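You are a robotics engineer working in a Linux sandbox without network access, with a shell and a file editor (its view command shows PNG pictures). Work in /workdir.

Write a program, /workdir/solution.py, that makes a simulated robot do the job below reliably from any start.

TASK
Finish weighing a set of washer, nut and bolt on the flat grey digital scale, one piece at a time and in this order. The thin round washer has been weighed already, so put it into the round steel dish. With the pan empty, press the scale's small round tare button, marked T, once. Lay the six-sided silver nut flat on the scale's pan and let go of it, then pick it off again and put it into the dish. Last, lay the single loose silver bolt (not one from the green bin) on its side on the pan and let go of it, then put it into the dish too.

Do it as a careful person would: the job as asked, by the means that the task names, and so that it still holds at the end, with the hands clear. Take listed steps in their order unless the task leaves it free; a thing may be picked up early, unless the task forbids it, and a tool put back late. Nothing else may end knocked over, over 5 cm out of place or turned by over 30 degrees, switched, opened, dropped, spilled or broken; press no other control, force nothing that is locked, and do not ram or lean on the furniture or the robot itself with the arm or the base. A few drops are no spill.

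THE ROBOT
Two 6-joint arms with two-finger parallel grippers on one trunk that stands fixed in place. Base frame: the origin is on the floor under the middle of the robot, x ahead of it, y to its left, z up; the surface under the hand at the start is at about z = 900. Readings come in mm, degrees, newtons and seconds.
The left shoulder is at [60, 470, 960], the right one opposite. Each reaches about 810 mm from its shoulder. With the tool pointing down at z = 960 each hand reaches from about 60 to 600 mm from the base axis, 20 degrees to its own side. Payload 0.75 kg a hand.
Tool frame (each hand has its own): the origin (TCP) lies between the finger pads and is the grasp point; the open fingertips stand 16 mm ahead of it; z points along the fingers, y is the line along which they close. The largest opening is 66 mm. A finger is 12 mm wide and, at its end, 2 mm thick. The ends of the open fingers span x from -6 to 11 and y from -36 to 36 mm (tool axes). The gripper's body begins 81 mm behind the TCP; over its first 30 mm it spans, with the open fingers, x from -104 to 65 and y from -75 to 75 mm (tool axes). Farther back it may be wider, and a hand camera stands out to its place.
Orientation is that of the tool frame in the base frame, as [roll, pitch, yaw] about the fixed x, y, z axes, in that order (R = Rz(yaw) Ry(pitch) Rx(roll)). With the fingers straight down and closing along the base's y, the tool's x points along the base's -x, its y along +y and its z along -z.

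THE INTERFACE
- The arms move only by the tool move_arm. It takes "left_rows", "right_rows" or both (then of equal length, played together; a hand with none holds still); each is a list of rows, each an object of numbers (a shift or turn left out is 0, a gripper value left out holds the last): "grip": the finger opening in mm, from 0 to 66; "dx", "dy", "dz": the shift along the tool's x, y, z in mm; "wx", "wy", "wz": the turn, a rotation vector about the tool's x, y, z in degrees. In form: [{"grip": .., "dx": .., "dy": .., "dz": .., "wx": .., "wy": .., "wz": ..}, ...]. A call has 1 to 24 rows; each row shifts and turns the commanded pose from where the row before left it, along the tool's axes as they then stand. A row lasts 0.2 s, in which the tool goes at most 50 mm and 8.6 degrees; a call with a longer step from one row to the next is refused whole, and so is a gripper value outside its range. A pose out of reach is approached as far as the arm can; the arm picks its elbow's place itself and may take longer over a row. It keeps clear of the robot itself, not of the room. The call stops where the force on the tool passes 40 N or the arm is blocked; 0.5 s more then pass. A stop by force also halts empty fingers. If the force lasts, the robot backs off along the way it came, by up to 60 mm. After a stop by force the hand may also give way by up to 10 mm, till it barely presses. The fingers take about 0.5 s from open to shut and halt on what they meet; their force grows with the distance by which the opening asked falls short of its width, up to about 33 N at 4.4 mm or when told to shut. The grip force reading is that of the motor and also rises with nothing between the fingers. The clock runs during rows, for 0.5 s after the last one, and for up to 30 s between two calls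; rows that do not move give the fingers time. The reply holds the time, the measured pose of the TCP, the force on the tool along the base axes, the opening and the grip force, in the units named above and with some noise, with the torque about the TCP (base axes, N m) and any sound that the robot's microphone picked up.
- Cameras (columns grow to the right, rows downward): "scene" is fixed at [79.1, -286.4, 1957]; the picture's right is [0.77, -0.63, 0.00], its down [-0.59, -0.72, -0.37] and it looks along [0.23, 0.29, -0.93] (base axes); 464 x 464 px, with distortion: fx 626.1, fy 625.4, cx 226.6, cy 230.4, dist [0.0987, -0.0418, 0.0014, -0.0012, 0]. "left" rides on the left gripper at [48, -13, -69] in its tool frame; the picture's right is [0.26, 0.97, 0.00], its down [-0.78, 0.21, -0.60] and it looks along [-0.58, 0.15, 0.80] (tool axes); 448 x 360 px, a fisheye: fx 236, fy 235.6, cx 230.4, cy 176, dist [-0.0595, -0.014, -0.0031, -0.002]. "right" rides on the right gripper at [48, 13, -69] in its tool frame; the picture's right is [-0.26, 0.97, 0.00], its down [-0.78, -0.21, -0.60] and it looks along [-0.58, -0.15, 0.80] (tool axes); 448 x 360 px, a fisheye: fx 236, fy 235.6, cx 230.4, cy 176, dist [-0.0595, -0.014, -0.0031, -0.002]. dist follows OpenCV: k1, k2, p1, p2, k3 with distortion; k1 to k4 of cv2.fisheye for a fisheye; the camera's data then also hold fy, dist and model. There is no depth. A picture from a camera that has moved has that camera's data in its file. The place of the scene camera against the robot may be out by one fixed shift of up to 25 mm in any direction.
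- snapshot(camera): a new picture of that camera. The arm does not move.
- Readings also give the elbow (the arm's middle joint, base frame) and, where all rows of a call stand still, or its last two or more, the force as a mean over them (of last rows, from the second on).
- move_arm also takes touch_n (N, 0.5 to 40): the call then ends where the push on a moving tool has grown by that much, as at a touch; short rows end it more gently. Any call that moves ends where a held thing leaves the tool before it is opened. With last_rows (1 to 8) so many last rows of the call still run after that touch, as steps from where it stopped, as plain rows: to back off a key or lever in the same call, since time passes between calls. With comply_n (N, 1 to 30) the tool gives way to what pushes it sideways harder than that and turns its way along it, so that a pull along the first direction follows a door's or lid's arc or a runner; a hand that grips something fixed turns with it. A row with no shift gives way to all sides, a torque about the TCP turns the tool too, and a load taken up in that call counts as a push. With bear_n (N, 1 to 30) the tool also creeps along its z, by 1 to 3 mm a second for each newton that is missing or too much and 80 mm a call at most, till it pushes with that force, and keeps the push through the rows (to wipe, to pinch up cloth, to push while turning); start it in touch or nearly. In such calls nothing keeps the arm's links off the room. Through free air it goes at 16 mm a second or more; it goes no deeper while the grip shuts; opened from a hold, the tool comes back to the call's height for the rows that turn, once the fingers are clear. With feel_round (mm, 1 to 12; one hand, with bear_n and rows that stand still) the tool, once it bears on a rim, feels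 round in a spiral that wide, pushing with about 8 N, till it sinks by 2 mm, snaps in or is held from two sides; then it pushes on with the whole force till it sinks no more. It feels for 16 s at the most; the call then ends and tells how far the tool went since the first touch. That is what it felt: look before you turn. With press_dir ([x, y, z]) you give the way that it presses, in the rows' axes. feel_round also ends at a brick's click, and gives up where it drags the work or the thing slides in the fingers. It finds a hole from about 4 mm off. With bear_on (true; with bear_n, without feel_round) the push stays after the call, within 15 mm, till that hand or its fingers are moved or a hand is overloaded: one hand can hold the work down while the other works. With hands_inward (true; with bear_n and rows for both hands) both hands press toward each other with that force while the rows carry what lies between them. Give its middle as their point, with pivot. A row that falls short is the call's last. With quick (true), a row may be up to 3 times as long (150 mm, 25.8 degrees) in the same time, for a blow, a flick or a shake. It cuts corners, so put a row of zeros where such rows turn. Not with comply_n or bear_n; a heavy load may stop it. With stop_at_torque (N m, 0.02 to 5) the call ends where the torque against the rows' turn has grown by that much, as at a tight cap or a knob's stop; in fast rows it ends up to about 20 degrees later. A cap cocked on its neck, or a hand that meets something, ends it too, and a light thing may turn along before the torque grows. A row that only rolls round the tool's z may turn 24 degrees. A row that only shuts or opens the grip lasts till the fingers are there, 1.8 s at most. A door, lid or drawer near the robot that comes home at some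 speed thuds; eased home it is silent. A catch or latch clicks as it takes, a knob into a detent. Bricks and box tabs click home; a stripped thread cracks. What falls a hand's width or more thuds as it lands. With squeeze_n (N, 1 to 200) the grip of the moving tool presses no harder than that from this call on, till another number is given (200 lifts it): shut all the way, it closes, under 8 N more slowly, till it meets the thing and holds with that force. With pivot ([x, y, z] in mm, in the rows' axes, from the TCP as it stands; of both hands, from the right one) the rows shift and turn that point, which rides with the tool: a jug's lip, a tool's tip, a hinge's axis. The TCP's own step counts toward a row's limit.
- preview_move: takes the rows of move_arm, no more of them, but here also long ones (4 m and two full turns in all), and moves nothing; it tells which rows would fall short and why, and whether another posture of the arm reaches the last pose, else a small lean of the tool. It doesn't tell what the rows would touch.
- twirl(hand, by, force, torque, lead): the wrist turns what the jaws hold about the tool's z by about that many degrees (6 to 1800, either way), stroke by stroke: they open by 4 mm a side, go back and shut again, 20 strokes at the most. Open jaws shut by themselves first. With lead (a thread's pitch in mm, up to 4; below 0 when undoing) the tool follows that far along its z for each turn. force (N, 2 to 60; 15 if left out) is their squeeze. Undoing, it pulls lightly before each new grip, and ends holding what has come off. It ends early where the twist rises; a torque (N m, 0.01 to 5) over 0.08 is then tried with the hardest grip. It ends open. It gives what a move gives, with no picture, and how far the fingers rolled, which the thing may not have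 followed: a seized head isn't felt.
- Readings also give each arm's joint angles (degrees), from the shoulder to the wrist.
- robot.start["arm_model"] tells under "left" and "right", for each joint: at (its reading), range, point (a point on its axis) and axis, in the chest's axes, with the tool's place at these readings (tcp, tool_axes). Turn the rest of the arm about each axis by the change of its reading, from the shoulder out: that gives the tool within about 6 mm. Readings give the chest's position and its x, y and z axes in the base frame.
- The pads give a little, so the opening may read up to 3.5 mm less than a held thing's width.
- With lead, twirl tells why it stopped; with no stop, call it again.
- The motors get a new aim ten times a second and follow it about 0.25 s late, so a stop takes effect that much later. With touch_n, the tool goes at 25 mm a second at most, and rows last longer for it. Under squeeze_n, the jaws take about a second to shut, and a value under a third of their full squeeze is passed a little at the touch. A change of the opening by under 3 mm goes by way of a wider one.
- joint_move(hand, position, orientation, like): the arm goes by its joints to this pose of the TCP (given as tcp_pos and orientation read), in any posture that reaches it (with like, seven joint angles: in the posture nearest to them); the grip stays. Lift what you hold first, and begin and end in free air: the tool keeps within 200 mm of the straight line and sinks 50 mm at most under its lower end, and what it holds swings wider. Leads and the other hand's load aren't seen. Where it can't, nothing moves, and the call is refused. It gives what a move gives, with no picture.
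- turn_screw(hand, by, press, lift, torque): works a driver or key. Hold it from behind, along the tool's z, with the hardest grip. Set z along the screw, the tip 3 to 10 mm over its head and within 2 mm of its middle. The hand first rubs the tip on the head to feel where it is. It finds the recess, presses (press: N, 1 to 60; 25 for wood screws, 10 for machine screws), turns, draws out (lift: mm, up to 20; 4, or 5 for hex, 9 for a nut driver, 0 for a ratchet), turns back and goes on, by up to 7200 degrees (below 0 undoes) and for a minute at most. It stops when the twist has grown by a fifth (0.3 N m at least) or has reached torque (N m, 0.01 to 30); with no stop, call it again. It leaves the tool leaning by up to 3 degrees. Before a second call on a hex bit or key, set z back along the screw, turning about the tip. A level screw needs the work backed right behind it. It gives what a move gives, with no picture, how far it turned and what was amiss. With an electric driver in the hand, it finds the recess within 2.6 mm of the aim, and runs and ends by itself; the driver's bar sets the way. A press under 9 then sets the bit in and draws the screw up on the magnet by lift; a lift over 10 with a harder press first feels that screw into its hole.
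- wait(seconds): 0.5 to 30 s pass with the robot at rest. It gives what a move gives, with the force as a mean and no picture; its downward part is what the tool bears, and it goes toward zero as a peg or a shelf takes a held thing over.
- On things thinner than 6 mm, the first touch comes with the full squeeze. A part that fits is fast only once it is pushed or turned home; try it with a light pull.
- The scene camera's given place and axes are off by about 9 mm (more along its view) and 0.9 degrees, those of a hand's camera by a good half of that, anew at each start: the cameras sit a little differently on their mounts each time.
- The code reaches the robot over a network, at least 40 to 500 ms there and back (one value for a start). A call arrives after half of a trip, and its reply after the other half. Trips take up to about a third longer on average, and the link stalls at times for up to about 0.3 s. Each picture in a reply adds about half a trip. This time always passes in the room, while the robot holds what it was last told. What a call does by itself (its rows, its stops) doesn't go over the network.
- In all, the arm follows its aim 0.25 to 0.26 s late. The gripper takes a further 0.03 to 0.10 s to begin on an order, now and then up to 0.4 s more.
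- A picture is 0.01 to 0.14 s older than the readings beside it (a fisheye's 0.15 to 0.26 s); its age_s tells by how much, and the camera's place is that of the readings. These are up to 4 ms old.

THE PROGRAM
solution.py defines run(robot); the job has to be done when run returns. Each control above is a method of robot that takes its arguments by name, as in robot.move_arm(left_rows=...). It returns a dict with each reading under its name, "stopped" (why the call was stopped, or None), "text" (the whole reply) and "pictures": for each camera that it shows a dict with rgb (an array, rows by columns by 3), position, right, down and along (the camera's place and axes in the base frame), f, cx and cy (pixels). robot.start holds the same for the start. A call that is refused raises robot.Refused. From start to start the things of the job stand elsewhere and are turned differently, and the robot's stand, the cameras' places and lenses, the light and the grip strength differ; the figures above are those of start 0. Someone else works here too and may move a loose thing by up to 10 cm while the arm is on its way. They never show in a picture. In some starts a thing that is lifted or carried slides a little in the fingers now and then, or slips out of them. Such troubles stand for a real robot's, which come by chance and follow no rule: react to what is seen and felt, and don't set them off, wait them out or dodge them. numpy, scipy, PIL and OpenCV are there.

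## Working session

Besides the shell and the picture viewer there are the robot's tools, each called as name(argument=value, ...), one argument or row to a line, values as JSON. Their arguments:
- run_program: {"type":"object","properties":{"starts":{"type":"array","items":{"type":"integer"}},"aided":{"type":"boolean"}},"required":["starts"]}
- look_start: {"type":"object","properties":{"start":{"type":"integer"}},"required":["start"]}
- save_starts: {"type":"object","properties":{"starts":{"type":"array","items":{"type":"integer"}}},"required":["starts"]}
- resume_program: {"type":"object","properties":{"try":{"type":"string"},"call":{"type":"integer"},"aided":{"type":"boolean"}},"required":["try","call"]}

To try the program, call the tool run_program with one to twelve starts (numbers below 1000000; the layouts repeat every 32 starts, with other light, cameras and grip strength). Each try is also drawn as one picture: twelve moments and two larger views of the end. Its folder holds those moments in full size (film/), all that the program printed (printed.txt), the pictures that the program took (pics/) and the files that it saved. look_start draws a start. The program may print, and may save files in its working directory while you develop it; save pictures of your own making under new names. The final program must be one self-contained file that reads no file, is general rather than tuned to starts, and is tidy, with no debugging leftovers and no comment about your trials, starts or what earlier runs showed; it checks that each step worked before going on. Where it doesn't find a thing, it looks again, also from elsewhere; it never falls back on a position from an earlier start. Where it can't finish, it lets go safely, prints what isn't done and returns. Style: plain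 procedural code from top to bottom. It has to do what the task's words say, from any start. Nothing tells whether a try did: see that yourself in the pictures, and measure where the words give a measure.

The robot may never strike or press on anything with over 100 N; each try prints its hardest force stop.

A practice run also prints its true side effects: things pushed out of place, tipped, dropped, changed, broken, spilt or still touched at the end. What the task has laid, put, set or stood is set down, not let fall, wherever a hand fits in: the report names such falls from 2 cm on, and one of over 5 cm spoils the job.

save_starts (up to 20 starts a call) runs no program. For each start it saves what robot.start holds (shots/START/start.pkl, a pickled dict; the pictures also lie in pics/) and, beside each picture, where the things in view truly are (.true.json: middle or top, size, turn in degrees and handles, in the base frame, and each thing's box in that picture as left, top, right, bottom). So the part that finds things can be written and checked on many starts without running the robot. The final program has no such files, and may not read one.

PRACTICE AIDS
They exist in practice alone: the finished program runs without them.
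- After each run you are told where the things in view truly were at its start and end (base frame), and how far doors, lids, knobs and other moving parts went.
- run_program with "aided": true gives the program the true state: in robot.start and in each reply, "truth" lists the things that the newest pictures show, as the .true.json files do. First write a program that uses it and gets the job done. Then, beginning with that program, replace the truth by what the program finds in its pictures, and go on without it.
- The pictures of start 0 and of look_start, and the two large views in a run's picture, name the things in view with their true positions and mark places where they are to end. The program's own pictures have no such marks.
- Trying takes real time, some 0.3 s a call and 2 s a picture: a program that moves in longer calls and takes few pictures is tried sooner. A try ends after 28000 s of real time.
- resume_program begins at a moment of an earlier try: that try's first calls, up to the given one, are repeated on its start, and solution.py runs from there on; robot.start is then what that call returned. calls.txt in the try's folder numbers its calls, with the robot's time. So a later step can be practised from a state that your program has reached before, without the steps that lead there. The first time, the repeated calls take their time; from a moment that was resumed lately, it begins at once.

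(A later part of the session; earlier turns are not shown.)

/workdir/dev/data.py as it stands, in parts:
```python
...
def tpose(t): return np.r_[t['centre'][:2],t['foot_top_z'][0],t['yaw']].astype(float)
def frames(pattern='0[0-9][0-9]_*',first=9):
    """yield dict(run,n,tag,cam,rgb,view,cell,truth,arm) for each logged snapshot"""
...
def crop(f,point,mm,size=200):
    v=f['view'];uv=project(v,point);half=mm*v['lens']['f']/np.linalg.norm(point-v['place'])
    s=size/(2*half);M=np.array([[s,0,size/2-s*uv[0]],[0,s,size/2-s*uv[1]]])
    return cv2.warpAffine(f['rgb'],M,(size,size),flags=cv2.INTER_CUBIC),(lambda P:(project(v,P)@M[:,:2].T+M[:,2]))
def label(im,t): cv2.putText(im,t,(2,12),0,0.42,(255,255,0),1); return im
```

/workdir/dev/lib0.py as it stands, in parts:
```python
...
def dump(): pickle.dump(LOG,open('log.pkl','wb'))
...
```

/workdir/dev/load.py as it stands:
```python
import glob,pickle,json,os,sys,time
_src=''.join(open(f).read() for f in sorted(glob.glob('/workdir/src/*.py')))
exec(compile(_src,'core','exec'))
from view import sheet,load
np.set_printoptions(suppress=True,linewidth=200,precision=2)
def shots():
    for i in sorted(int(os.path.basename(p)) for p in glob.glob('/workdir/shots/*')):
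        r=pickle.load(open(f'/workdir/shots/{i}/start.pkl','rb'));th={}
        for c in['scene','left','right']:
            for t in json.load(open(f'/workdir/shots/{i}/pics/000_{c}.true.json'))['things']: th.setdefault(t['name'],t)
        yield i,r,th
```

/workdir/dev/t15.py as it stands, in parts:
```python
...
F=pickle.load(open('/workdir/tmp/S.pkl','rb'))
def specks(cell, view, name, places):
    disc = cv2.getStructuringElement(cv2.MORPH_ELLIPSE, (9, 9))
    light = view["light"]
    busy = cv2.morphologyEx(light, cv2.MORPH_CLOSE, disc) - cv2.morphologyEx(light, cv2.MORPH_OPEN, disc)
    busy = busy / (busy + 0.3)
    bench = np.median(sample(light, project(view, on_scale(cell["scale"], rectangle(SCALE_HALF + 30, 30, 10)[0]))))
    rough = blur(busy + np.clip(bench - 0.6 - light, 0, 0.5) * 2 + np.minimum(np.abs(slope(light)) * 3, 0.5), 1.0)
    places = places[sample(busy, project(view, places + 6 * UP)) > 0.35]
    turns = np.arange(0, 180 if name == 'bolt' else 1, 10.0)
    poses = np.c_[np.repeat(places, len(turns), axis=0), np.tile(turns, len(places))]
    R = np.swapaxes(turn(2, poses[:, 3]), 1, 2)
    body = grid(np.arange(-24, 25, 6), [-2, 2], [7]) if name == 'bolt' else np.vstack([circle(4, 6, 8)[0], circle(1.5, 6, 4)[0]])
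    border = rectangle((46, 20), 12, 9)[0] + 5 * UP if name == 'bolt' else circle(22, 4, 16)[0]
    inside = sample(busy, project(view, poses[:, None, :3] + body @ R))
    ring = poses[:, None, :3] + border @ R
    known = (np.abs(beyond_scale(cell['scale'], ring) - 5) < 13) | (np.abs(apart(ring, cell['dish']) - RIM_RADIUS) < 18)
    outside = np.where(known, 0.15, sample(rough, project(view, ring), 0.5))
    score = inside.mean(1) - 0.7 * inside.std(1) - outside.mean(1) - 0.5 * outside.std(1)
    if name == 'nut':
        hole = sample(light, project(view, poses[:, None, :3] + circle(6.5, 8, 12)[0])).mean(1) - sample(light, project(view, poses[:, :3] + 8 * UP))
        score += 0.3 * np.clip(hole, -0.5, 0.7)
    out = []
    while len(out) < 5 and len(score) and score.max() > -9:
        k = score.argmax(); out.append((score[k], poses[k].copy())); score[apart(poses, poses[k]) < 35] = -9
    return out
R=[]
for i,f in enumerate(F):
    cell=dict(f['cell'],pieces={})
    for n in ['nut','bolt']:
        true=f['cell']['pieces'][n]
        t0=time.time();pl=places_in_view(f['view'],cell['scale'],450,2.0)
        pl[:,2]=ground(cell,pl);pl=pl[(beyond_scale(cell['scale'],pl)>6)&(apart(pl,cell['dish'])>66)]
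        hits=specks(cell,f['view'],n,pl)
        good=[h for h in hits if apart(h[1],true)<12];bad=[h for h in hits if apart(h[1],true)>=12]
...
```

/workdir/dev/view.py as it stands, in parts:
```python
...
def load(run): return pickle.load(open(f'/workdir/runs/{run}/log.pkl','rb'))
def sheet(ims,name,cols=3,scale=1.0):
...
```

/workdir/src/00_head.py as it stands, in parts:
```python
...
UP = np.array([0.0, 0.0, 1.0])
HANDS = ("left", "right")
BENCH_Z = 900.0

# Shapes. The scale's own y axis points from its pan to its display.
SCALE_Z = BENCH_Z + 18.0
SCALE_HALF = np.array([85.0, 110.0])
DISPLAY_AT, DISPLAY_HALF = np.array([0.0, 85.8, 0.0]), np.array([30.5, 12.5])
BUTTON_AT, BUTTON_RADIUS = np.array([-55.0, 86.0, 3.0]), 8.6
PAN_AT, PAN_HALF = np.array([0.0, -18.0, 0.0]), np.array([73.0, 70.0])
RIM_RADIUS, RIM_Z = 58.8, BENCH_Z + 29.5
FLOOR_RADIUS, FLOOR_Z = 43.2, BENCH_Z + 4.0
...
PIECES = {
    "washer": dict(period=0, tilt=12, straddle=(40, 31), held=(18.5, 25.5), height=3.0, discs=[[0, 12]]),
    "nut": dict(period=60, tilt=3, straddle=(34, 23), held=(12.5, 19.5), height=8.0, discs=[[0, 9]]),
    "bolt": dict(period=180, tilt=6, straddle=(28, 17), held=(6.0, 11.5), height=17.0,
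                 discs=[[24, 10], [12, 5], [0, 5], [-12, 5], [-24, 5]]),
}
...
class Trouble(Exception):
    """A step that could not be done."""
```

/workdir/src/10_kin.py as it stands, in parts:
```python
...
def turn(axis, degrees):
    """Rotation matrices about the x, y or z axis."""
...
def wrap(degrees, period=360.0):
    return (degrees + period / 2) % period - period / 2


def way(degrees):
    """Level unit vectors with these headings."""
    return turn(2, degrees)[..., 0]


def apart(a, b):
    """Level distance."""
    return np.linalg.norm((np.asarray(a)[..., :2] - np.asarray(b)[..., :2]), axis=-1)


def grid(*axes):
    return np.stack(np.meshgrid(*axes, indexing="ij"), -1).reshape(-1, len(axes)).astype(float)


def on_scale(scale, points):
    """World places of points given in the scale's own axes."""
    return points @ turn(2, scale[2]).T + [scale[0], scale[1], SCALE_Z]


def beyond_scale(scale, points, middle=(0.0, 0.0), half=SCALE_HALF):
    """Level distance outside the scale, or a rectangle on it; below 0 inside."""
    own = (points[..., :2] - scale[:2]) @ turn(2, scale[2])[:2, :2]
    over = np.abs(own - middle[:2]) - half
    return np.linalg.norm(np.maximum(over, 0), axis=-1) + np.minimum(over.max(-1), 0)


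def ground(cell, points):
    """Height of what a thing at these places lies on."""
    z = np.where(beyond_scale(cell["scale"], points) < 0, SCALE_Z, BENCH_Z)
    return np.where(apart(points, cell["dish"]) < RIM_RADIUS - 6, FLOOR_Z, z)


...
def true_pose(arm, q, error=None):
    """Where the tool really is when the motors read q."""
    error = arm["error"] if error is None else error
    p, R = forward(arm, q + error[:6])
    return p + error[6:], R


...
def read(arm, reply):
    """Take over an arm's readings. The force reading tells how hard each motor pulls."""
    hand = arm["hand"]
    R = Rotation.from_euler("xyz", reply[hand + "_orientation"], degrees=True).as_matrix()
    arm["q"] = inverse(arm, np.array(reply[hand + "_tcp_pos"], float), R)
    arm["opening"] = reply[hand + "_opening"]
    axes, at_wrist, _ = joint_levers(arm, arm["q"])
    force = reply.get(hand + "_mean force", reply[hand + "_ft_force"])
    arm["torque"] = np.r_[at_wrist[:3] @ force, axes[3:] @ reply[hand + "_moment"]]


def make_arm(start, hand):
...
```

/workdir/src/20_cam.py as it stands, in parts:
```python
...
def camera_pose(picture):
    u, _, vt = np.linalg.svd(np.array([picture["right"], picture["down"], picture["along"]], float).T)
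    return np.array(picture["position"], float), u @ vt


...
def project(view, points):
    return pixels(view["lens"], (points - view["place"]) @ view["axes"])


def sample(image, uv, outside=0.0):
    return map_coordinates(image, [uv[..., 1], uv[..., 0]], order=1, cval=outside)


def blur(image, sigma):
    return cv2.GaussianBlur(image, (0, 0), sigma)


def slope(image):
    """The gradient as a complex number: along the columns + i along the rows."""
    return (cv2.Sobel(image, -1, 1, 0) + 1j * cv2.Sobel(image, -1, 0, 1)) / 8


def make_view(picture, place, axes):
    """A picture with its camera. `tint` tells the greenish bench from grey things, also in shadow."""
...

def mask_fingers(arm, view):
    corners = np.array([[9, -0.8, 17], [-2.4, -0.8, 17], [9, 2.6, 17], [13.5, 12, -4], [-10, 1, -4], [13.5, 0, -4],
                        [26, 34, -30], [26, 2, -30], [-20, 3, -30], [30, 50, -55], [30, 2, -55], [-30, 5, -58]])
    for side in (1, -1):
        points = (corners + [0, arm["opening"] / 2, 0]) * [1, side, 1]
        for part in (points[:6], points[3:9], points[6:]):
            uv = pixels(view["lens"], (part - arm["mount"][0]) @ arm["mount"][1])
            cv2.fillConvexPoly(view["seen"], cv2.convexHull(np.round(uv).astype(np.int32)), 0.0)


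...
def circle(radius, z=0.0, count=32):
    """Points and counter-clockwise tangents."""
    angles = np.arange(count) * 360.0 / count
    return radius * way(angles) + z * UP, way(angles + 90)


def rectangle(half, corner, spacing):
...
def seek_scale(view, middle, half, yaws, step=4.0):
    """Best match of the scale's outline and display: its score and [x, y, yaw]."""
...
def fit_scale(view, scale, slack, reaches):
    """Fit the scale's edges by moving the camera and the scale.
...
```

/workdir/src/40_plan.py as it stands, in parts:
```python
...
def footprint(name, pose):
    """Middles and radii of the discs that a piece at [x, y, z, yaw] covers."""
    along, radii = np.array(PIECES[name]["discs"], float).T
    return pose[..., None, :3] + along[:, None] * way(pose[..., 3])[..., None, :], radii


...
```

View /workdir/tmp/a.png

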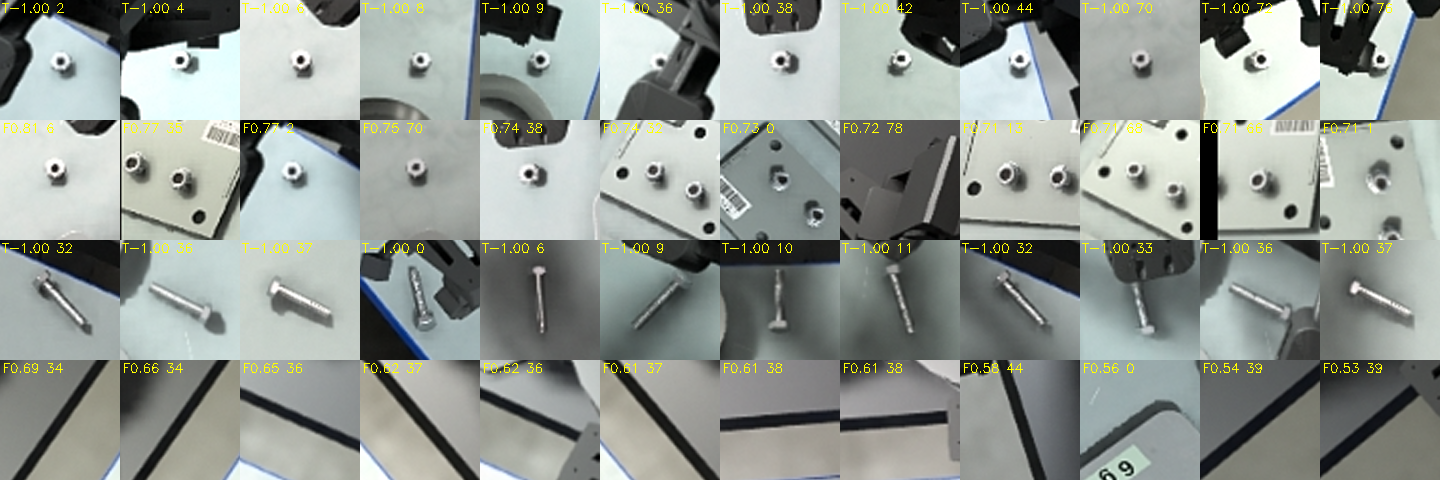

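```bash
cd /workdir/dev; python3 - <<'EOF'
s=open('t15.py').read()
a=s.index('def specks'); b=s.index('R=[]')
s=s[:a]+'''def specks(cell, view, name, places):
    disc = cv2.getStructuringElement(cv2.MORPH_ELLIPSE, (9, 9))
    light, scale = view["light"], cell["scale"]
    busy = cv2.morphologyEx(light, cv2.MORPH_CLOSE, disc) - cv2.morphologyEx(light, cv2.MORPH_OPEN, disc)
    busy = busy / (busy + 0.3)
    tint = blur(view["tint"], 1.5)
    bench, grey = (project(view, on_scale(scale, rectangle(SCALE_HALF + by, 30, 10)[0])) for by in (25, -20))
    off_bench = np.clip((np.percentile(sample(tint, bench), 60) - tint) / 0.07, 0, 1) * view["has_tint"]
    dark = np.clip(np.median(sample(light, bench)) - 0.7 - light, 0, 0.5)
    rough = blur(busy + 0.6 * off_bench + 2 * dark, 1.0)
    middle = project(view, places + 6 * UP)
    places = places[(sample(busy, middle) > 0.3) & (sample(blur(off_bench + 2 * dark, 16), middle) < 0.75)]
    turns = np.arange(0, 180 if name == 'bolt' else 1, 10.0)
    poses = np.c_[np.repeat(places, len(turns), axis=0), np.tile(turns, len(places))]
    def at(image, points):
        return sample(image, project(view, poses[:, None, :3] + points @ np.swapaxes(turn(2, poses[:, 3]), 1, 2)), 0.5)
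    if name == 'bolt':
        inside, outside = at(busy, grid(np.arange(-24, 25, 6), [-2, 2], [7])), at(rough, rectangle((46, 20), 12, 9)[0] + 5 * UP)
        extra = -at(blur(busy, 2), grid([-42, 42], [0], [7])).min(1)
    else:
        inside, outside = at(busy, circle(4, 6, 8)[0]), at(rough, circle(22, 4, 16)[0])
        extra = 0.4 * np.clip(np.percentile(at(light, circle(6.3, 8, 12)[0]), 20, axis=1) - at(light, 8 * UP[None])[:, 0], -0.5, 0.6)
    score = inside.mean(1) - 0.7 * inside.std(1) - outside.mean(1) + extra - 0.002 * np.maximum(poses[:, 0] - scale[0] - 50, 0)
    out = []
    while len(out) < 5 and len(score) and score.max() > -9:
        k = score.argmax(); out.append((score[k], poses[k].copy())); score[apart(poses, poses[k]) < 35] = -9
    return out
'''+s[b:]
s=s.replace("<12]","<15]").replace(">=12]",">=15]")
open('t15.py','w').write(s)
EOF
python3 t15.py
```

```text
nut time 0.20 58 beaten 5 err 12.6 85.0 true [-1.    0.45  0.49  0.51  0.56  0.57  0.57  0.58  0.62  0.64  0.65  0.66  0.66  0.66  0.66  0.68  0.68  0.68  0.69  0.69] false [0.68 0.64 0.63 0.63 0.63 0.62 0.61 0.61 0.61 0.59 0.59 0.58]
bolt time 1.58 58 beaten 17 err 12.2 15.0 true [-1.   -1.    0.12  0.15  0.18  0.24  0.26  0.26  0.28  0.29  0.29  0.31  0.31  0.34  0.35  0.35  0.36  0.37  0.37  0.38] false [0.49 0.47 0.47 0.45 0.45 0.45 0.44 0.43 0.42 0.41 0.41 0.39]
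```

View /workdir/tmp/a.png

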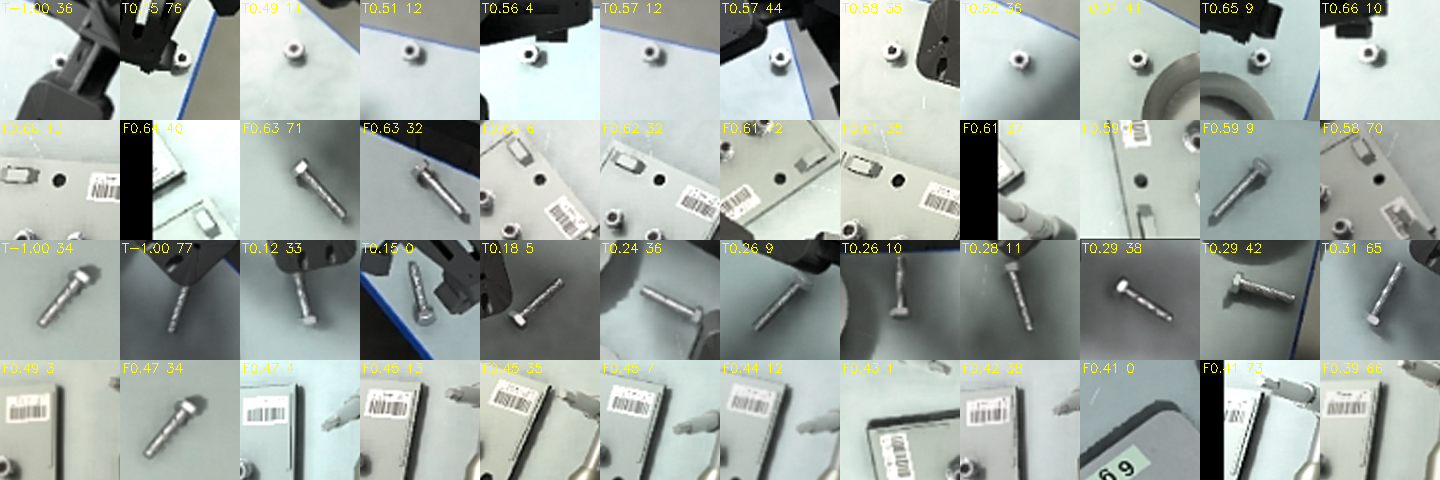

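```bash
cd /workdir/dev; python3 - <<'EOF'
s=open('t15.py').read()
a=s.index('def specks'); b=s.index('R=[]')
s=s[:a]+'''def specks(cell, view, name, places):
    disc = cv2.getStructuringElement(cv2.MORPH_ELLIPSE, (9, 9))
    light, scale = view["light"], cell["scale"]
    opened = cv2.morphologyEx(light, cv2.MORPH_OPEN, disc)
    busy, shiny = (x / (x + 0.3) for x in (cv2.morphologyEx(light, cv2.MORPH_CLOSE, disc) - opened, light - opened))
    bench = np.median(sample(light, project(view, on_scale(scale, rectangle(SCALE_HALF + 25, 30, 10)[0]))))
    rough = blur(busy + 2 * np.clip(bench - 0.7 - light, 0, 0.5), 1.0)
    middle = project(view, places + 6 * UP)
    places = places[(sample(busy, middle) > 0.3) & (sample(blur(rough, 14), middle) < 0.45)]
    turns = np.arange(0, 180 if name == 'bolt' else 1, 15.0)
    poses = np.c_[np.repeat(places, len(turns), axis=0), np.tile(turns, len(places))]
    def at(image, points):
        return sample(image, project(view, poses[:, None, :3] + points @ np.swapaxes(turn(2, poses[:, 3]), 1, 2)), 0.5)
    if name == 'bolt':
        shank = grid(np.arange(-24, 25, 6), [-1.5, 1.5], [7])
        inside, outside = at(busy, shank), at(rough, rectangle((46, 20), 12, 9)[0] + 5 * UP)
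        extra = 0.7 * at(shiny, shank).mean(1) - at(blur(busy, 2), grid([-42, 42], [0], [7])).min(1)
    else:
        inside, outside = at(busy, circle(4, 6, 8)[0]), at(rough, np.vstack([circle(22, 4, 16)[0], circle(34, 4, 16)[0]]))
        ring = circle(6.3, 8, 12)[0]
        extra = 0.7 * at(shiny, ring).mean(1) + 0.4 * np.clip(np.percentile(at(light, ring), 20, axis=1) - at(light, 8 * UP[None])[:, 0], -0.5, 0.6)
    score = inside.mean(1) - 0.7 * inside.std(1) - outside.mean(1) + extra - 0.003 * np.maximum(poses[:, 0] - scale[0] - 20, 0)
    out = []
    while len(out) < 5 and len(score) and score.max() > -9:
        k = score.argmax(); out.append((score[k], poses[k].copy())); score[apart(poses, poses[k]) < 35] = -9
    return out
'''+s[b:]
s=s.replace("        hits=specks","        if n=='nut': pl=pl[apart(pl,f['cell']['pieces']['bolt'])>38]\n        hits=specks").replace('450,2.0)',"450,2.0 if n=='nut' else 3.0)")
open('t15.py','w').write(s)
EOF
python3 t15.py
```

```text
nut time 0.19 58 beaten 2 err 13.4 85.0 true [0.63 0.76 0.82 0.88 0.9  0.91 0.92 0.92 0.93 0.94 0.95 0.96 0.97 0.98 1.   1.   1.   1.   1.01 1.01] false [0.97 0.89 0.88 0.85 0.83 0.82 0.81 0.81 0.81 0.79 0.78 0.78]
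bolt time 0.42 58 beaten 4 err 13.4 10.0 true [-1.    0.45  0.46  0.46  0.51  0.55  0.58  0.58  0.58  0.59  0.6   0.61  0.64  0.65  0.65  0.66  0.67  0.69  0.72  0.73] false [0.85 0.8  0.8  0.74 0.68 0.67 0.66 0.66 0.66 0.59 0.58 0.58]
```

View /workdir/tmp/a.png

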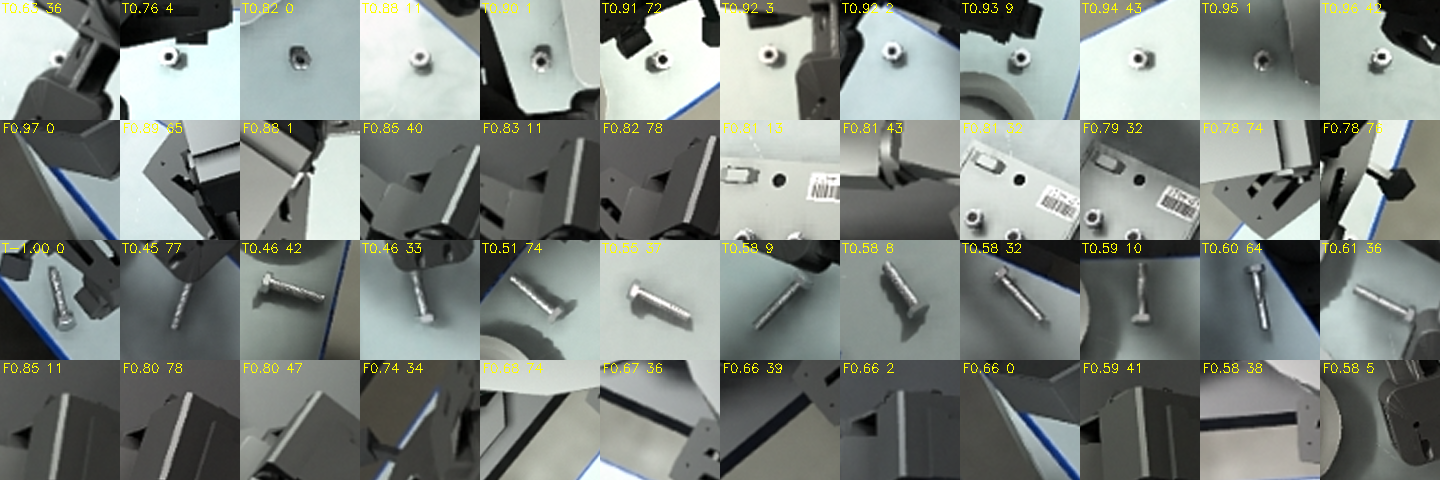

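```bash
cd /workdir/dev; cat > t16.py <<'EOF'
from data import *
A=[]
for i,r,th in shots():
    a=make_arm(r,'left');p=r['pictures']['scene']
    A.append(np.r_[a['shoulder'],p['position'],p['f'],tpose(th['nut'])[1] if 'nut' in th else 0,tpose(th['bolt'])[1] if 'bolt' in th else 0])
A=np.array(A);print(A.min(0));print(A.max(0));print(np.unique(A[:,1].round()))
F=[f for f in frames() if f['cam']!='scene']
for f in F:
    f['truth']={k:v for k,v in f['truth'].items() if k in PIECES}
pickle.dump(F,open('/workdir/tmp/F.pkl','wb'))
import collections
D=collections.defaultdict(list)
for f in F:
    c,_,e=fit_scale(f['view'],f['cell']['scale'],[3,1,0,0],(6,3,2))
    D[f['tag']].append(len(e['uv']))
for k,v in D.items(): print(k,sorted(v))
EOF
python3 t16.py
```

```text
[  59.7  469.7  959.8   75.  -330.  1732.7  464.4 -344.   -20. ]
[  60.3  470.3  960.2  674.9  498.3 2128.2  626.1 -140.   238. ]
[470.]
home_in washer [17, 29, 30, 39, 49, 53, 57, 61, 67, 67, 73, 74, 77, 82, 84, 86, 90, 92, 98, 108, 114, 116, 123, 129, 129, 132, 132]
set_down washer dish [6, 6, 14, 50, 54, 54, 63, 65, 77, 91]
move_piece washer dish [13, 27, 31, 56, 57, 64, 87, 93, 115, 121]
press_tare [34, 41, 41, 42, 43, 46, 47, 51, 56, 59, 93, 113, 120, 121, 121, 135, 138, 140, 150, 156]
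home_in nut [5, 9, 17, 27, 28, 31, 35, 42, 43, 44, 45, 48, 48, 52, 53, 55, 58, 59, 60, 61, 62, 68, 71, 75, 86, 87, 95, 98, 98, 99, 102, 106, 108, 110, 112, 113, 116, 118, 120, 169]
set_down nut pan [30, 36, 38, 45, 46, 52, 55, 55, 56, 57]
move_piece nut pan [58, 73, 74, 76, 78, 80, 84, 92, 102, 135]
set_down nut dish [3, 3, 10, 13, 15, 19, 35, 39, 42, 64]
move_piece nut dish [15, 19, 19, 21, 41, 58, 75, 87, 87, 107]
home_in bolt [0, 0, 0, 0, 0, 0, 0, 6, 8, 9, 19, 29, 35, 36, 39, 39, 42, 43, 43, 47, 48, 50, 53, 58, 59, 81, 85, 86, 95, 97, 101, 104, 107, 111, 122, 122, 130, 132, 140, 157]
set_down bolt pan [34, 39, 39, 46, 48, 53, 69, 75, 77, 89]
move_piece bolt pan [66, 88, 89, 93, 93, 105, 116, 122, 129, 141]
set_down bolt dish [0, 0, 1, 5, 7, 13, 22, 28, 50, 66]
move_piece bolt dish [7, 9, 12, 25, 26, 30, 34, 40, 45, 96]
```

```bash
cd /workdir; cp -r src tmp/src_v1; cat > src/30_see.py <<'EOF'


# ---------------------------------------------------------------- finding the pieces and the dish

def rim_edges(sides, radius, z, face, crease, parts=1):
    """Samples of the edge round one end of a prism whose end faces along `face` * z.

    A row holds a point, the edge's run there, the normals of the two faces that
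    meet, and how much the edge counts where both faces are in sight.
    """
    normal = way(np.repeat(np.arange(sides) * 360.0 / sides + 90, parts))
    run = np.cross(UP, normal) * 2 * abs(radius) * np.tan(np.pi / sides) / parts
    points = radius * normal + run * np.tile(np.arange(parts) - (parts - 1) / 2, sides)[:, None] + z * UP
    return np.c_[points, run, normal, 0 * normal + face * UP, np.full(len(run), crease)]


def side_edges(sides, radius, low, high, crease, parts):
    """Samples of the edges along a prism, in the same form."""
    angles = np.repeat(np.arange(sides) * 360.0 / sides + 90, parts)
    heights = np.tile(low + (np.arange(parts) + 0.5) * (high - low) / parts, sides)
    points = radius / np.cos(np.pi / sides) * way(angles + 180 / sides) + heights[:, None] * UP
    return np.c_[points, 0 * points + (high - low) / parts * UP, way(angles), way(angles + 360 / sides),
                 np.full(len(points), crease)]


def make_shape(first, second, period, step, border, disc=None, R=np.eye(3), lift=0.0):
    """A thing's looks: two groups of edges that must both show, turned by R and lifted.

    period: the turn after which it looks the same; step: the spacing of a search for it;
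    border: points on the plain ground round it; disc: [middle, normal, radius] of a
    part that hides what is behind it, or of a hole to look through if the radius is below 0.
    """
    edges = np.vstack(first + second)
    edges[:, :12] = (edges[:, :12].reshape(-1, 3) @ R.T).reshape(-1, 12)
    edges[:, 2] += lift
    return dict(edges=edges, group=np.arange(len(edges)) >= len(np.vstack(first)), period=period, step=step,
                border=border, disc=disc)


SHAPES = {
    "washer": make_shape([rim_edges(20, 11.9, 2.8, 1, 0.6), rim_edges(20, 11.9, 0.5, -1, 0)],
                         [rim_edges(14, -5.6, 2.8, 1, 1)], 0, 2.5, circle(19, 1.0, 16)[0]),
    "nut": make_shape([rim_edges(6, 8.4, 7.6, 1, 0.6, 3), rim_edges(6, 8.4, 0.4, -1, 0, 3),
                       side_edges(6, 8.4, 1, 7, 0.3, 2)],
                      [rim_edges(12, -4.2, 8, 1, 1)], 60, 2.5, circle(19, 4.0, 16)[0]),
    "bolt": make_shape([rim_edges(6, 8.5, 28.7, 1, 0.6, 2), rim_edges(6, 8.5, 23.4, -1, 0.6, 2),
                        side_edges(6, 8.5, 23.4, 28.7, 0.3, 1)],
                       [side_edges(10, 4.5, -29, 22, 0, 6), rim_edges(10, 4.5, -29, -1, 0.6)], 360, 3.5,
                       rectangle((46, 20), 12, 9)[0] + 7 * UP, (np.array([26.0, 0, 9.3]), way(0.0), 9.0),
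                       turn(1, 87.2) @ turn(2, 90), 8.1),
    "dish": make_shape([rim_edges(48, RIM_RADIUS, RIM_Z - BENCH_Z, 1, 1)], [rim_edges(32, -FLOOR_RADIUS, 3.0, 1, 0.7)],
                       0, 4.0, circle(RIM_RADIUS + 30, 15.0, 16)[0], ((RIM_Z - BENCH_Z) * UP, UP, -RIM_RADIUS)),
}


def edge_field(view, spread):
    """Layers: the doubled angle of sharp edges (so that light on dark and dark on light look alike) as
    two components, their strength, and where the picture counts. Soft shadows are left out."""
    gradient = slope(view["light"])
    power = np.maximum(np.abs(gradient) - 0.9 * np.abs(slope(blur(view["light"], 2.5))), 0) ** 2
    strength = power / (0.5 * power + 0.5 * blur(power, 2.0) + 0.014 ** 2)
    doubled = 2 * np.angle(gradient)
    layers = np.dstack([strength * np.cos(doubled), strength * np.sin(doubled), strength, np.ones_like(power)])
    return blur(layers.astype(np.float32) * cv2.erode(view["seen"], np.ones((3, 3)))[..., None], spread)


def sample_round(view, image, poses, points, outside):
    """The image's values at points given in the axes of each pose [x, y, z, yaw]."""
    return sample(image, project(view, poses[:, None, :3] + points @ turn(2, -poses[:, 3])), outside)


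def match(view, field, shape, poses):
    """How well a shape at each pose fits the picture's edges, with plain ground round it.

    Edges that run in the shape's main direction count for less, so that a straight line doesn't pass for it.
    """
    edges, R = shape["edges"], turn(2, poses[:, 3])
    sight = (view["place"] - poses[:, :3])[:, None] @ R - edges[:, :3]
    facing = (sight * edges[:, 6:9]).sum(-1) > 0, (sight * edges[:, 9:12]).sum(-1) > 0
    weight = np.where(facing[0] != facing[1], 1.0, facing[0] * edges[:, 12])
    if shape["disc"] is not None:
        middle, normal, radius = shape["disc"]
        depth = (middle - edges[:, :3]) @ normal
        share = depth / (sight @ normal + 1e-9)
        off = np.linalg.norm(edges[:, :3] + share[..., None] * sight - middle, axis=-1)
        weight[(share > 0.001) & (np.sign(radius) * off < radius) & (np.abs(depth) > 4)] = 0
    row, column = np.nonzero(weight)
    points = poses[row, :3] + np.einsum("nij,nj->ni", R[row], edges[column, :3])
    uv = project(view, points)
    run = (project(view, points + 0.1 * np.einsum("nij,nj->ni", R[row], edges[column, 3:6])) - uv) @ [1, 1j]
    weight = weight[row, column] * (np.abs(run) + 1e-6)
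    across = -np.exp(2j * np.angle(run))
    bias = np.bincount(row, weight * across.real) - 1j * np.bincount(row, weight * across.imag)
    weight *= np.exp(-1.8 * (across * bias[row]).real / np.bincount(row, weight)[row])
    fit = sample(field[..., 0], uv) * across.real + sample(field[..., 1], uv) * across.imag
    total, seen, fit = (np.bincount(2 * row + shape["group"][column], weight * value, 2 * len(poses)).reshape(-1, 2)
                        for value in (1.0, sample(field[..., 3], uv), fit))
    groups = fit / (np.maximum(seen, 0.75 * total) + 1e-6)
    border = sample_round(view, field[..., 2], poses, shape["border"], 0.3).mean(1)
    return groups @ [0.6, 0.4] - 0.2 * np.ptp(groups, axis=1) - 0.6 * border


def turned(places, period):
    """Poses at each place, every 15 degrees of the period."""
    turns = np.arange(0, max(period, 1), 15.0)
    return np.c_[np.repeat(places, len(turns), axis=0), np.tile(turns, len(places))]


def best_apart(poses, scores, count, gap, twist=360.0):
    """Indices of the best poses that differ by more than the gap or the twist, the best first."""
    kept, left = [], np.argsort(-scores)
    while len(kept) < count and len(left):
        kept.append(left[0])
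        alike = (apart(poses[left], poses[left[0]]) < gap) & (np.abs(wrap(poses[left, 3] - poses[left[0], 3])) < twist)
        left = left[~alike]
    return kept


def seek_shape(view, name, places):
    """The best matches of a thing's edges near these places, as (score, pose), the best first."""
    shape, step = SHAPES[name], SHAPES[name]["step"]
    if not len(places):
        return []
    size = np.median(np.linalg.norm(places - view["place"], axis=1)) / view["lens"]["f"]
    coarse, fine = edge_field(view, np.clip(0.4 * step / size, 0.6, 4.0)), edge_field(view, 0.6)
    if name in PIECES:
        edginess = sample(blur(fine[..., 2], 5.0 / size), project(view, places + PIECES[name]["height"] / 2 * UP))
        places = places[edginess >= min(0.1, edginess.max())]
    poses = turned(places, shape["period"])
    scores = np.concatenate([match(view, coarse, shape, poses[k:k + 2000]) for k in range(0, len(poses), 2000)])
    nudges = step * grid([0, -1, 1], [0, -1, 1], [0], [0, -3, 3] if shape["period"] else [0])
    for count, gap, stride in ((80, 1.2, 0.4), (40, 1.2, 0.3), (12, 3, 0.25), (8, 3, 0.2), (6, 3, 0.1), (6, 3, 0.1)):
        trials = poses[best_apart(poses, scores, count, gap * step, 5 * gap * step), None] + stride * nudges
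        fits = match(view, fine, shape, trials.reshape(-1, 4)).reshape(len(trials), -1)
        poses, scores = trials[np.arange(len(trials)), fits.argmax(1)], fits.max(1)
    return [(scores[k], poses[k]) for k in best_apart(poses, scores, 4, 30.0)]


def seek_speck(cell, view, name, places):
    """The same for the nut or the bolt in the scene picture, where they are too small to show their edges.

    There the nut is a shiny speck with a dark hole and the bolt a shiny bar, each alone on plain ground.
    The free bench in front of the scale is preferred to the equipment behind it.
    """
    disc, light = cv2.getStructuringElement(cv2.MORPH_ELLIPSE, (9, 9)), view["light"]
    opened, closed = (cv2.morphologyEx(light, kind, disc) for kind in (cv2.MORPH_OPEN, cv2.MORPH_CLOSE))
    busy, shiny = (contrast / (contrast + 0.3) for contrast in (closed - opened, light - opened))
    bench = np.median(sample(light, project(view, on_scale(cell["scale"], rectangle(SCALE_HALF + 25, 30, 10)[0]))))
    rough = blur(busy + 2 * np.clip(bench - 0.7 - light, 0, 0.5), 1.0)
    uv = project(view, places + 6 * UP)
    poses = turned(places[(sample(busy, uv) > 0.3) & (sample(blur(rough, 14), uv) < 0.55)], 180 * (name == "bolt"))

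    def at(image, points):
        return sample_round(view, image, poses, points, 0.5)

    if name == "bolt":
        body = grid(np.arange(-24, 25, 6), [-1.5, 1.5], [7])
        scores = 0.7 * at(shiny, body).mean(1) - at(blur(busy, 2), grid([-42, 42], [0], [7])).min(1)
    else:
        body, top = circle(4, 6, 8)[0], circle(6.3, 8, 12)[0]
        hole = np.sort(at(light, top), axis=1)[:, 2] - at(light, 8 * UP[None])[:, 0]
        scores = 0.7 * at(shiny, top).mean(1) + 0.4 * np.clip(hole, -0.5, 0.6)
    border = np.vstack([SHAPES[name]["border"], SHAPES[name]["border"] * [1.4, 1.4, 1.0]])
    scores += at(busy, body).mean(1) - 0.7 * at(busy, body).std(1) - at(rough, border).mean(1)
    scores -= 0.003 * np.maximum(poses[:, 0] - cell["scale"][0] - 20, 0)
    return [(scores[k], poses[k]) for k in best_apart(poses, scores, 4, 35.0)]


def open_places(cell, view, name, middle, reach):
    """A grid of places round `middle` that a view shows well and that nothing else is known to take up."""
    scale, step = cell["scale"], SHAPES[name]["step"]
    span = np.arange(-np.ceil(reach / step), np.ceil(reach / step) + 1) * step
    places = grid(span + middle[0], span + middle[1], [BENCH_Z])
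    places = places[(apart(places, middle) <= reach) & (places[:, 0] > STAND_FRONT)
                    & (apart(places, view["place"]) < 3.2 * (view["place"][2] - BENCH_Z))]
    places = places[sample(view["seen"], project(view, places + 12 * UP)) > 0.5]
    if name == "dish":
        return places[beyond_scale(scale, places) > FLOOR_RADIUS - 10]
    places[:, 2] = ground(cell, places)
    free = apart(places, on_scale(scale, BUTTON_AT)) > 15
    free &= beyond_scale(scale, places, DISPLAY_AT, DISPLAY_HALF) > 2
    for other, pose in cell["pieces"].items():
        if other != name:
            middles, radii = footprint(other, pose)
            free &= (apart(places[:, None], middles) > radii + 3).all(1)
    return places[free]


def find(cell, view, name, near, reach):
    """A thing's pose in a hand view, or None. Close to where it is expected, weaker evidence will do."""
    best, found = 0.38, None
    for radius in (16.0, reach):
        for score, pose in seek_shape(view, name, open_places(cell, view, name, near, radius)):
            score += 0.14 * np.clip((35 - apart(pose, near)) / 20, 0, 1)
            if score > best:
                best, found = score, pose
        if best > 0.56:
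            break
    return found


def sight_from_afar(cell, view, name, middle, reach):
    """Likely poses of a thing in a scene view, as (score, pose), the best first."""
    places = open_places(cell, view, name, middle, reach)
    return seek_speck(cell, view, name, places) if name in ("nut", "bolt") else seek_shape(view, name, places)
EOF
python3 - <<'EOF'
import re
p='/workdir/src/00_head.py'; s=open(p).read()
s=s.replace('''BENCH_Z = 900.0
''','''BENCH_Z = 900.0
STAND_FRONT = 225.0
''')
s=s.replace('''    """A step that could not be done."""
''','''    """A step that could not be done."""


class Slip(Trouble):
    """A held piece has left the fingers."""
''')
open(p,'w').write(s)
p='/workdir/src/20_cam.py'; s=open(p).read()
s=s.replace('''def mask_fingers(arm, view):''','''def scene_view(cell):
    """A new picture of the scene camera, with the arms masked out."""
    picture = cell["robot"].snapshot(camera="scene")["pictures"]["scene"]
    view = make_view(picture, *cell["overhead"])
    for arm in cell["arms"]:
        p, R = true_pose(arm, arm["q"])
        chain = np.array([arm["shoulder"], arm["elbow"], p - arm["links"][2] * R[:, 2], p + R @ [-70, 0, -110], p])
        width = 130 * view["lens"]["f"] / np.linalg.norm(chain[2] - view["place"])
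        cv2.polylines(view["seen"], [np.round(project(view, chain)).astype(np.int32)], False, 0.0, int(width))
    return view


def mask_fingers(arm, view):''')
open(p,'w').write(s)
p='/workdir/src/10_kin.py'; s=open(p).read()
s=s.replace('''    arm["opening"] = reply[hand + "_opening"]
''','''    arm["opening"], arm["elbow"] = reply[hand + "_opening"], reply[hand + "_elbow"]
''')
open(p,'w').write(s)
EOF
cd dev; cat > t17.py <<'EOF'
import os; os.environ['OMP_NUM_THREADS']=os.environ['OPENBLAS_NUM_THREADS']='1'
from data import *
import multiprocessing as mp
cv2.setNumThreads(1)
class Fake:
    def __init__(s,p): s.p=p
    def snapshot(s,camera): return dict(pictures={camera:s.p})
J=[]
for run in sorted(glob.glob('/workdir/runs/0*')):
    run=os.path.basename(run)
    if int(run[:3]) not in (9,10): continue
    L=load(run); th={}
    for name,r,k in L:
        for t in r.get('truth') or []: th[t['name']]=t
        if name=='snapshot' and k['tag']=='survey': J.append((run[9:]+'p',dict(r,arm_model=L[0][1]['arm_model'],pictures=dict(L[0][1]['pictures'],**r['pictures'])),dict(th),prev));break
        prev=r
for i,r,th in shots():
    if all(n in th for n in PIECES): J.append((str(i),r,th,r))
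def work(j):
    tag,r,th,prev=J[j];p=r['pictures']['scene']
    st=dict(prev,arm_model=r['arm_model'],pictures=r['pictures'])
    cell=dict(robot=Fake(p),arms=[make_arm(st,h) for h in HANDS],pieces={},overhead=camera_pose(p))
    t0=time.time();v=scene_view(cell)
    s,seen=seek_scale(v,[450,0],[150,350],np.arange(0,360,4)); v,seen,e=fit_scale(v,seen,[8,.4,30,10],(5,3,2))
    cell['scale']=seen;S=tpose(th['digital scale']);S=np.r_[S[:2],wrap(S[3]-180)]
    def tw(n):
        q=tpose(th[n]);return np.r_[on_scale(seen,(q[:3]-on_scale(S,0*UP))@turn(2,S[2]))[:2],q[2],q[3]]
    out=[('scale',s,len(e['uv']),apart(seen,S),abs(wrap(seen[2]-S[2])))]
    for n,mid,reach in(('dish',seen,400),('washer',on_scale(seen,PAN_AT),100),('bolt',seen,450),('nut',seen,450)):
        h=sight_from_afar(cell,v,n,mid,reach);t=tw(n if n!='dish' else 'steel parts dish')
        if n=='dish': cell['dish']=h[0][1][:3]
        elif h: cell['pieces'][n]=h[0][1]
        rank=[k for k,x in enumerate(h) if apart(x[1],t)<16]
        out.append((n,rank[0] if rank else 9,h[0][0] if h else 0,h[1][0] if len(h)>1 else 0,apart(h[0][1],t) if h else 0,crop(dict(view=v,rgb=p['rgb']),h[0][1][:3] if h else t[:3],55,110)[0],crop(dict(view=v,rgb=p['rgb']),t[:3],55,110)[0]))
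    return tag,out,time.time()-t0
with mp.Pool(2) as P: R=P.map(work,range(len(J)),1)
print('time',np.mean([r[2] for r in R]),len(R))
A=np.array([r[1][0][1:] for r in R]);print('scale',A.min(0),A.max(0),np.sort(A[:,1])[:8])
ims=[]
for k in range(1,5):
    ok=[r for r in R if r[1][k][1]==0]
    print(R[0][1][k][0],'wrong',[(r[0],r[1][k][1]) for r in R if r[1][k][1]],'min true',np.sort([r[1][k][2] for r in ok])[:6],'max second',np.sort([r[1][k][3] for r in ok])[-4:],'err',np.percentile([r[1][k][4] for r in ok],[50,90,100]))
    for r in R:
        if r[1][k][1]: ims+=[label(r[1][k][5],r[0]+' '+r[1][k][0]),r[1][k][6]]
sheet(ims,'a',12)
EOF
time python3 t17.py
```

```text
time 2.6921006910728686 66
scale [ 0.24 42.    4.06  0.  ] [  0.78 209.   246.47 128.79] [ 42.  81.  83.  86. 102. 134. 139. 139.]
dish wrong [('9', 9), ('34', 9), ('37', 9), ('39', 9), ('40', 9), ('43', 9), ('47', 9), ('64', 9), ('72', 9), ('74', 9), ('75', 9), ('77', 9), ('78', 9), ('111', 9)] min true [0.37 0.43 0.51 0.54 0.54 0.54] max second [0.23 0.25 0.26 0.28] err [1.08 1.9  3.51]
washer wrong [('72', 9), ('74', 9)] min true [0.14 0.32 0.39 0.41 0.41 0.41] max second [0.13 0.14 0.14 0.15] err [1.44 3.67 4.59]
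bolt wrong [('0', 9), ('1', 9), ('5', 9), ('9', 1), ('33', 1), ('36', 9), ('37', 9), ('42', 1), ('43', 9), ('65', 9), ('68', 9), ('72', 9), ('77', 9), ('96', 9), ('106', 9), ('111', 9)] min true [0.45 0.46 0.52 0.54 0.55 0.55] max second [0.49 0.5  0.51 0.53] err [ 3.46  8.88 15.63]
nut wrong [('0', 1), ('1', 9), ('2', 9), ('3', 9), ('4', 9), ('5', 9), ('6', 9), ('7', 9), ('9', 9), ('10', 9), ('11', 9), ('12', 9), ('14', 9), ('33', 9), ('34', 9), ('35', 9), ('36', 9), ('42', 9), ('44', 9), ('65', 9), ('66', 1), ('67', 9), ('68', 9), ('72', 9), ('73', 9), ('74', 9), ('77', 9), ('106', 9), ('108', 9)] min true [0.78 0.88 0.88 0.89 0.91 0.91] max second [0.71 0.71 0.74 0.76] err [ 2.01 11.46 13.73]
real	1m32.560s
user	2m49.412s
sys	0m7.742s
```

View /workdir/tmp/a.png

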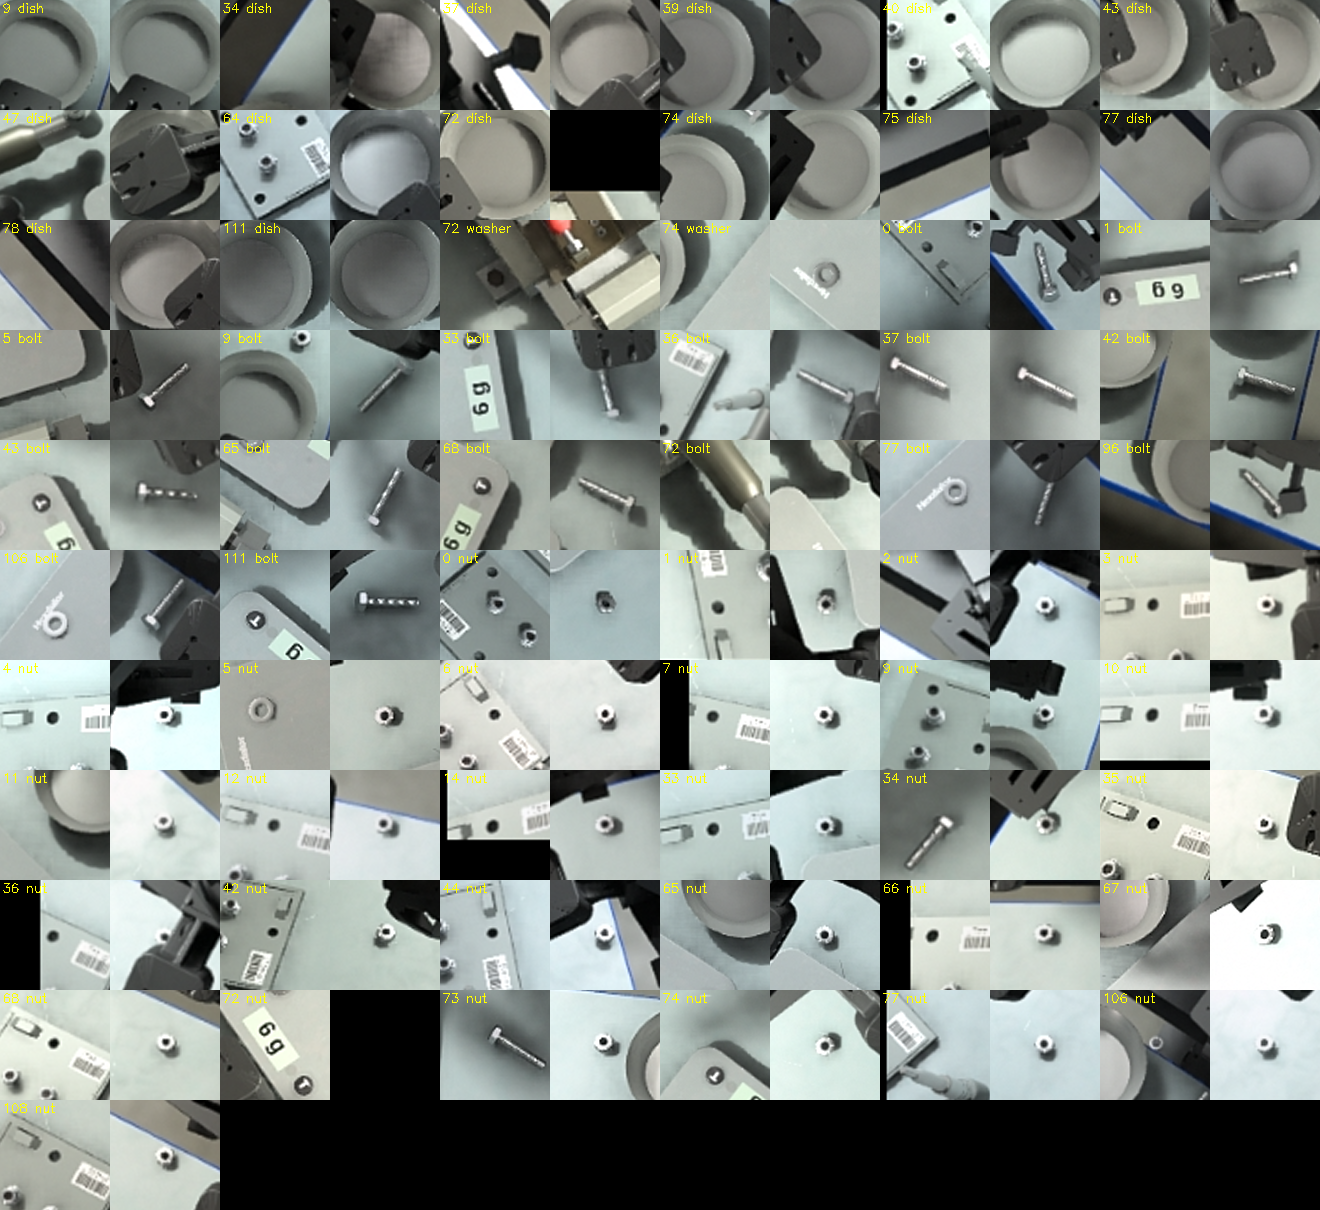

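```bash
cd /workdir/dev; sed -i 's/width = 130 \*/width = 70 */' ../src/20_cam.py; python3 - <<'EOF'
s=open('t17.py').read()
s=s.replace("        rank=[k for","        hid=sample(v['seen'],project(v,t[None,:3]+circle(25 if n!='dish' else 40)[0])).min()<1\n        rank=[0] if hid else [k for")
s=s.replace("apart(x[1],t)<16]","apart(x[1],t)<18]")
open('t17.py','w').write(s)
EOF
time python3 t17.py; cat > t18.py <<'EOF'
from data import *
ims=[]
for i,r,th in shots():
    if i in (72,40,8,104):
        p=r['pictures']['scene'];cell=dict(robot=type('F',(),dict(snapshot=lambda s,camera:dict(pictures={camera:p})))(),arms=[make_arm(r,h) for h in HANDS],overhead=camera_pose(p))
        v=scene_view(cell);ims+=[(p['rgb']*(0.5+0.5*v['seen'][...,None])).astype(np.uint8),np.clip(128+v['tint']*900*v['has_tint'],0,255).astype(np.uint8)]
sheet(ims,'b',4,0.8)
EOF
python3 t18.py
```

```text
time 2.441841143550295 66
scale [  0.34 111.     4.06   0.  ] [  0.78 211.    49.45   1.53] [111. 111. 126. 131. 139. 144. 151. 151.]
dish wrong [] min true [0.12 0.38 0.43 0.45 0.47 0.48] max second [0.23 0.24 0.26 0.27] err [  1.01   1.93 317.06]
washer wrong [] min true [0.14 0.32 0.39 0.41 0.41 0.41] max second [0.14 0.16 0.17 0.17] err [1.47 3.72 4.59]
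bolt wrong [('33', 1), ('42', 1)] min true [0.34 0.43 0.45 0.49 0.52 0.52] max second [0.53 0.55 0.55 0.69] err [  3.85   8.97 551.04]
nut wrong [('0', 2)] min true [0.49 0.55 0.6  0.6  0.65 0.7 ] max second [0.75 0.75 0.76 0.85] err [  1.96 229.92 304.49]
real	1m22.566s
user	2m31.915s
sys	0m8.041s
```

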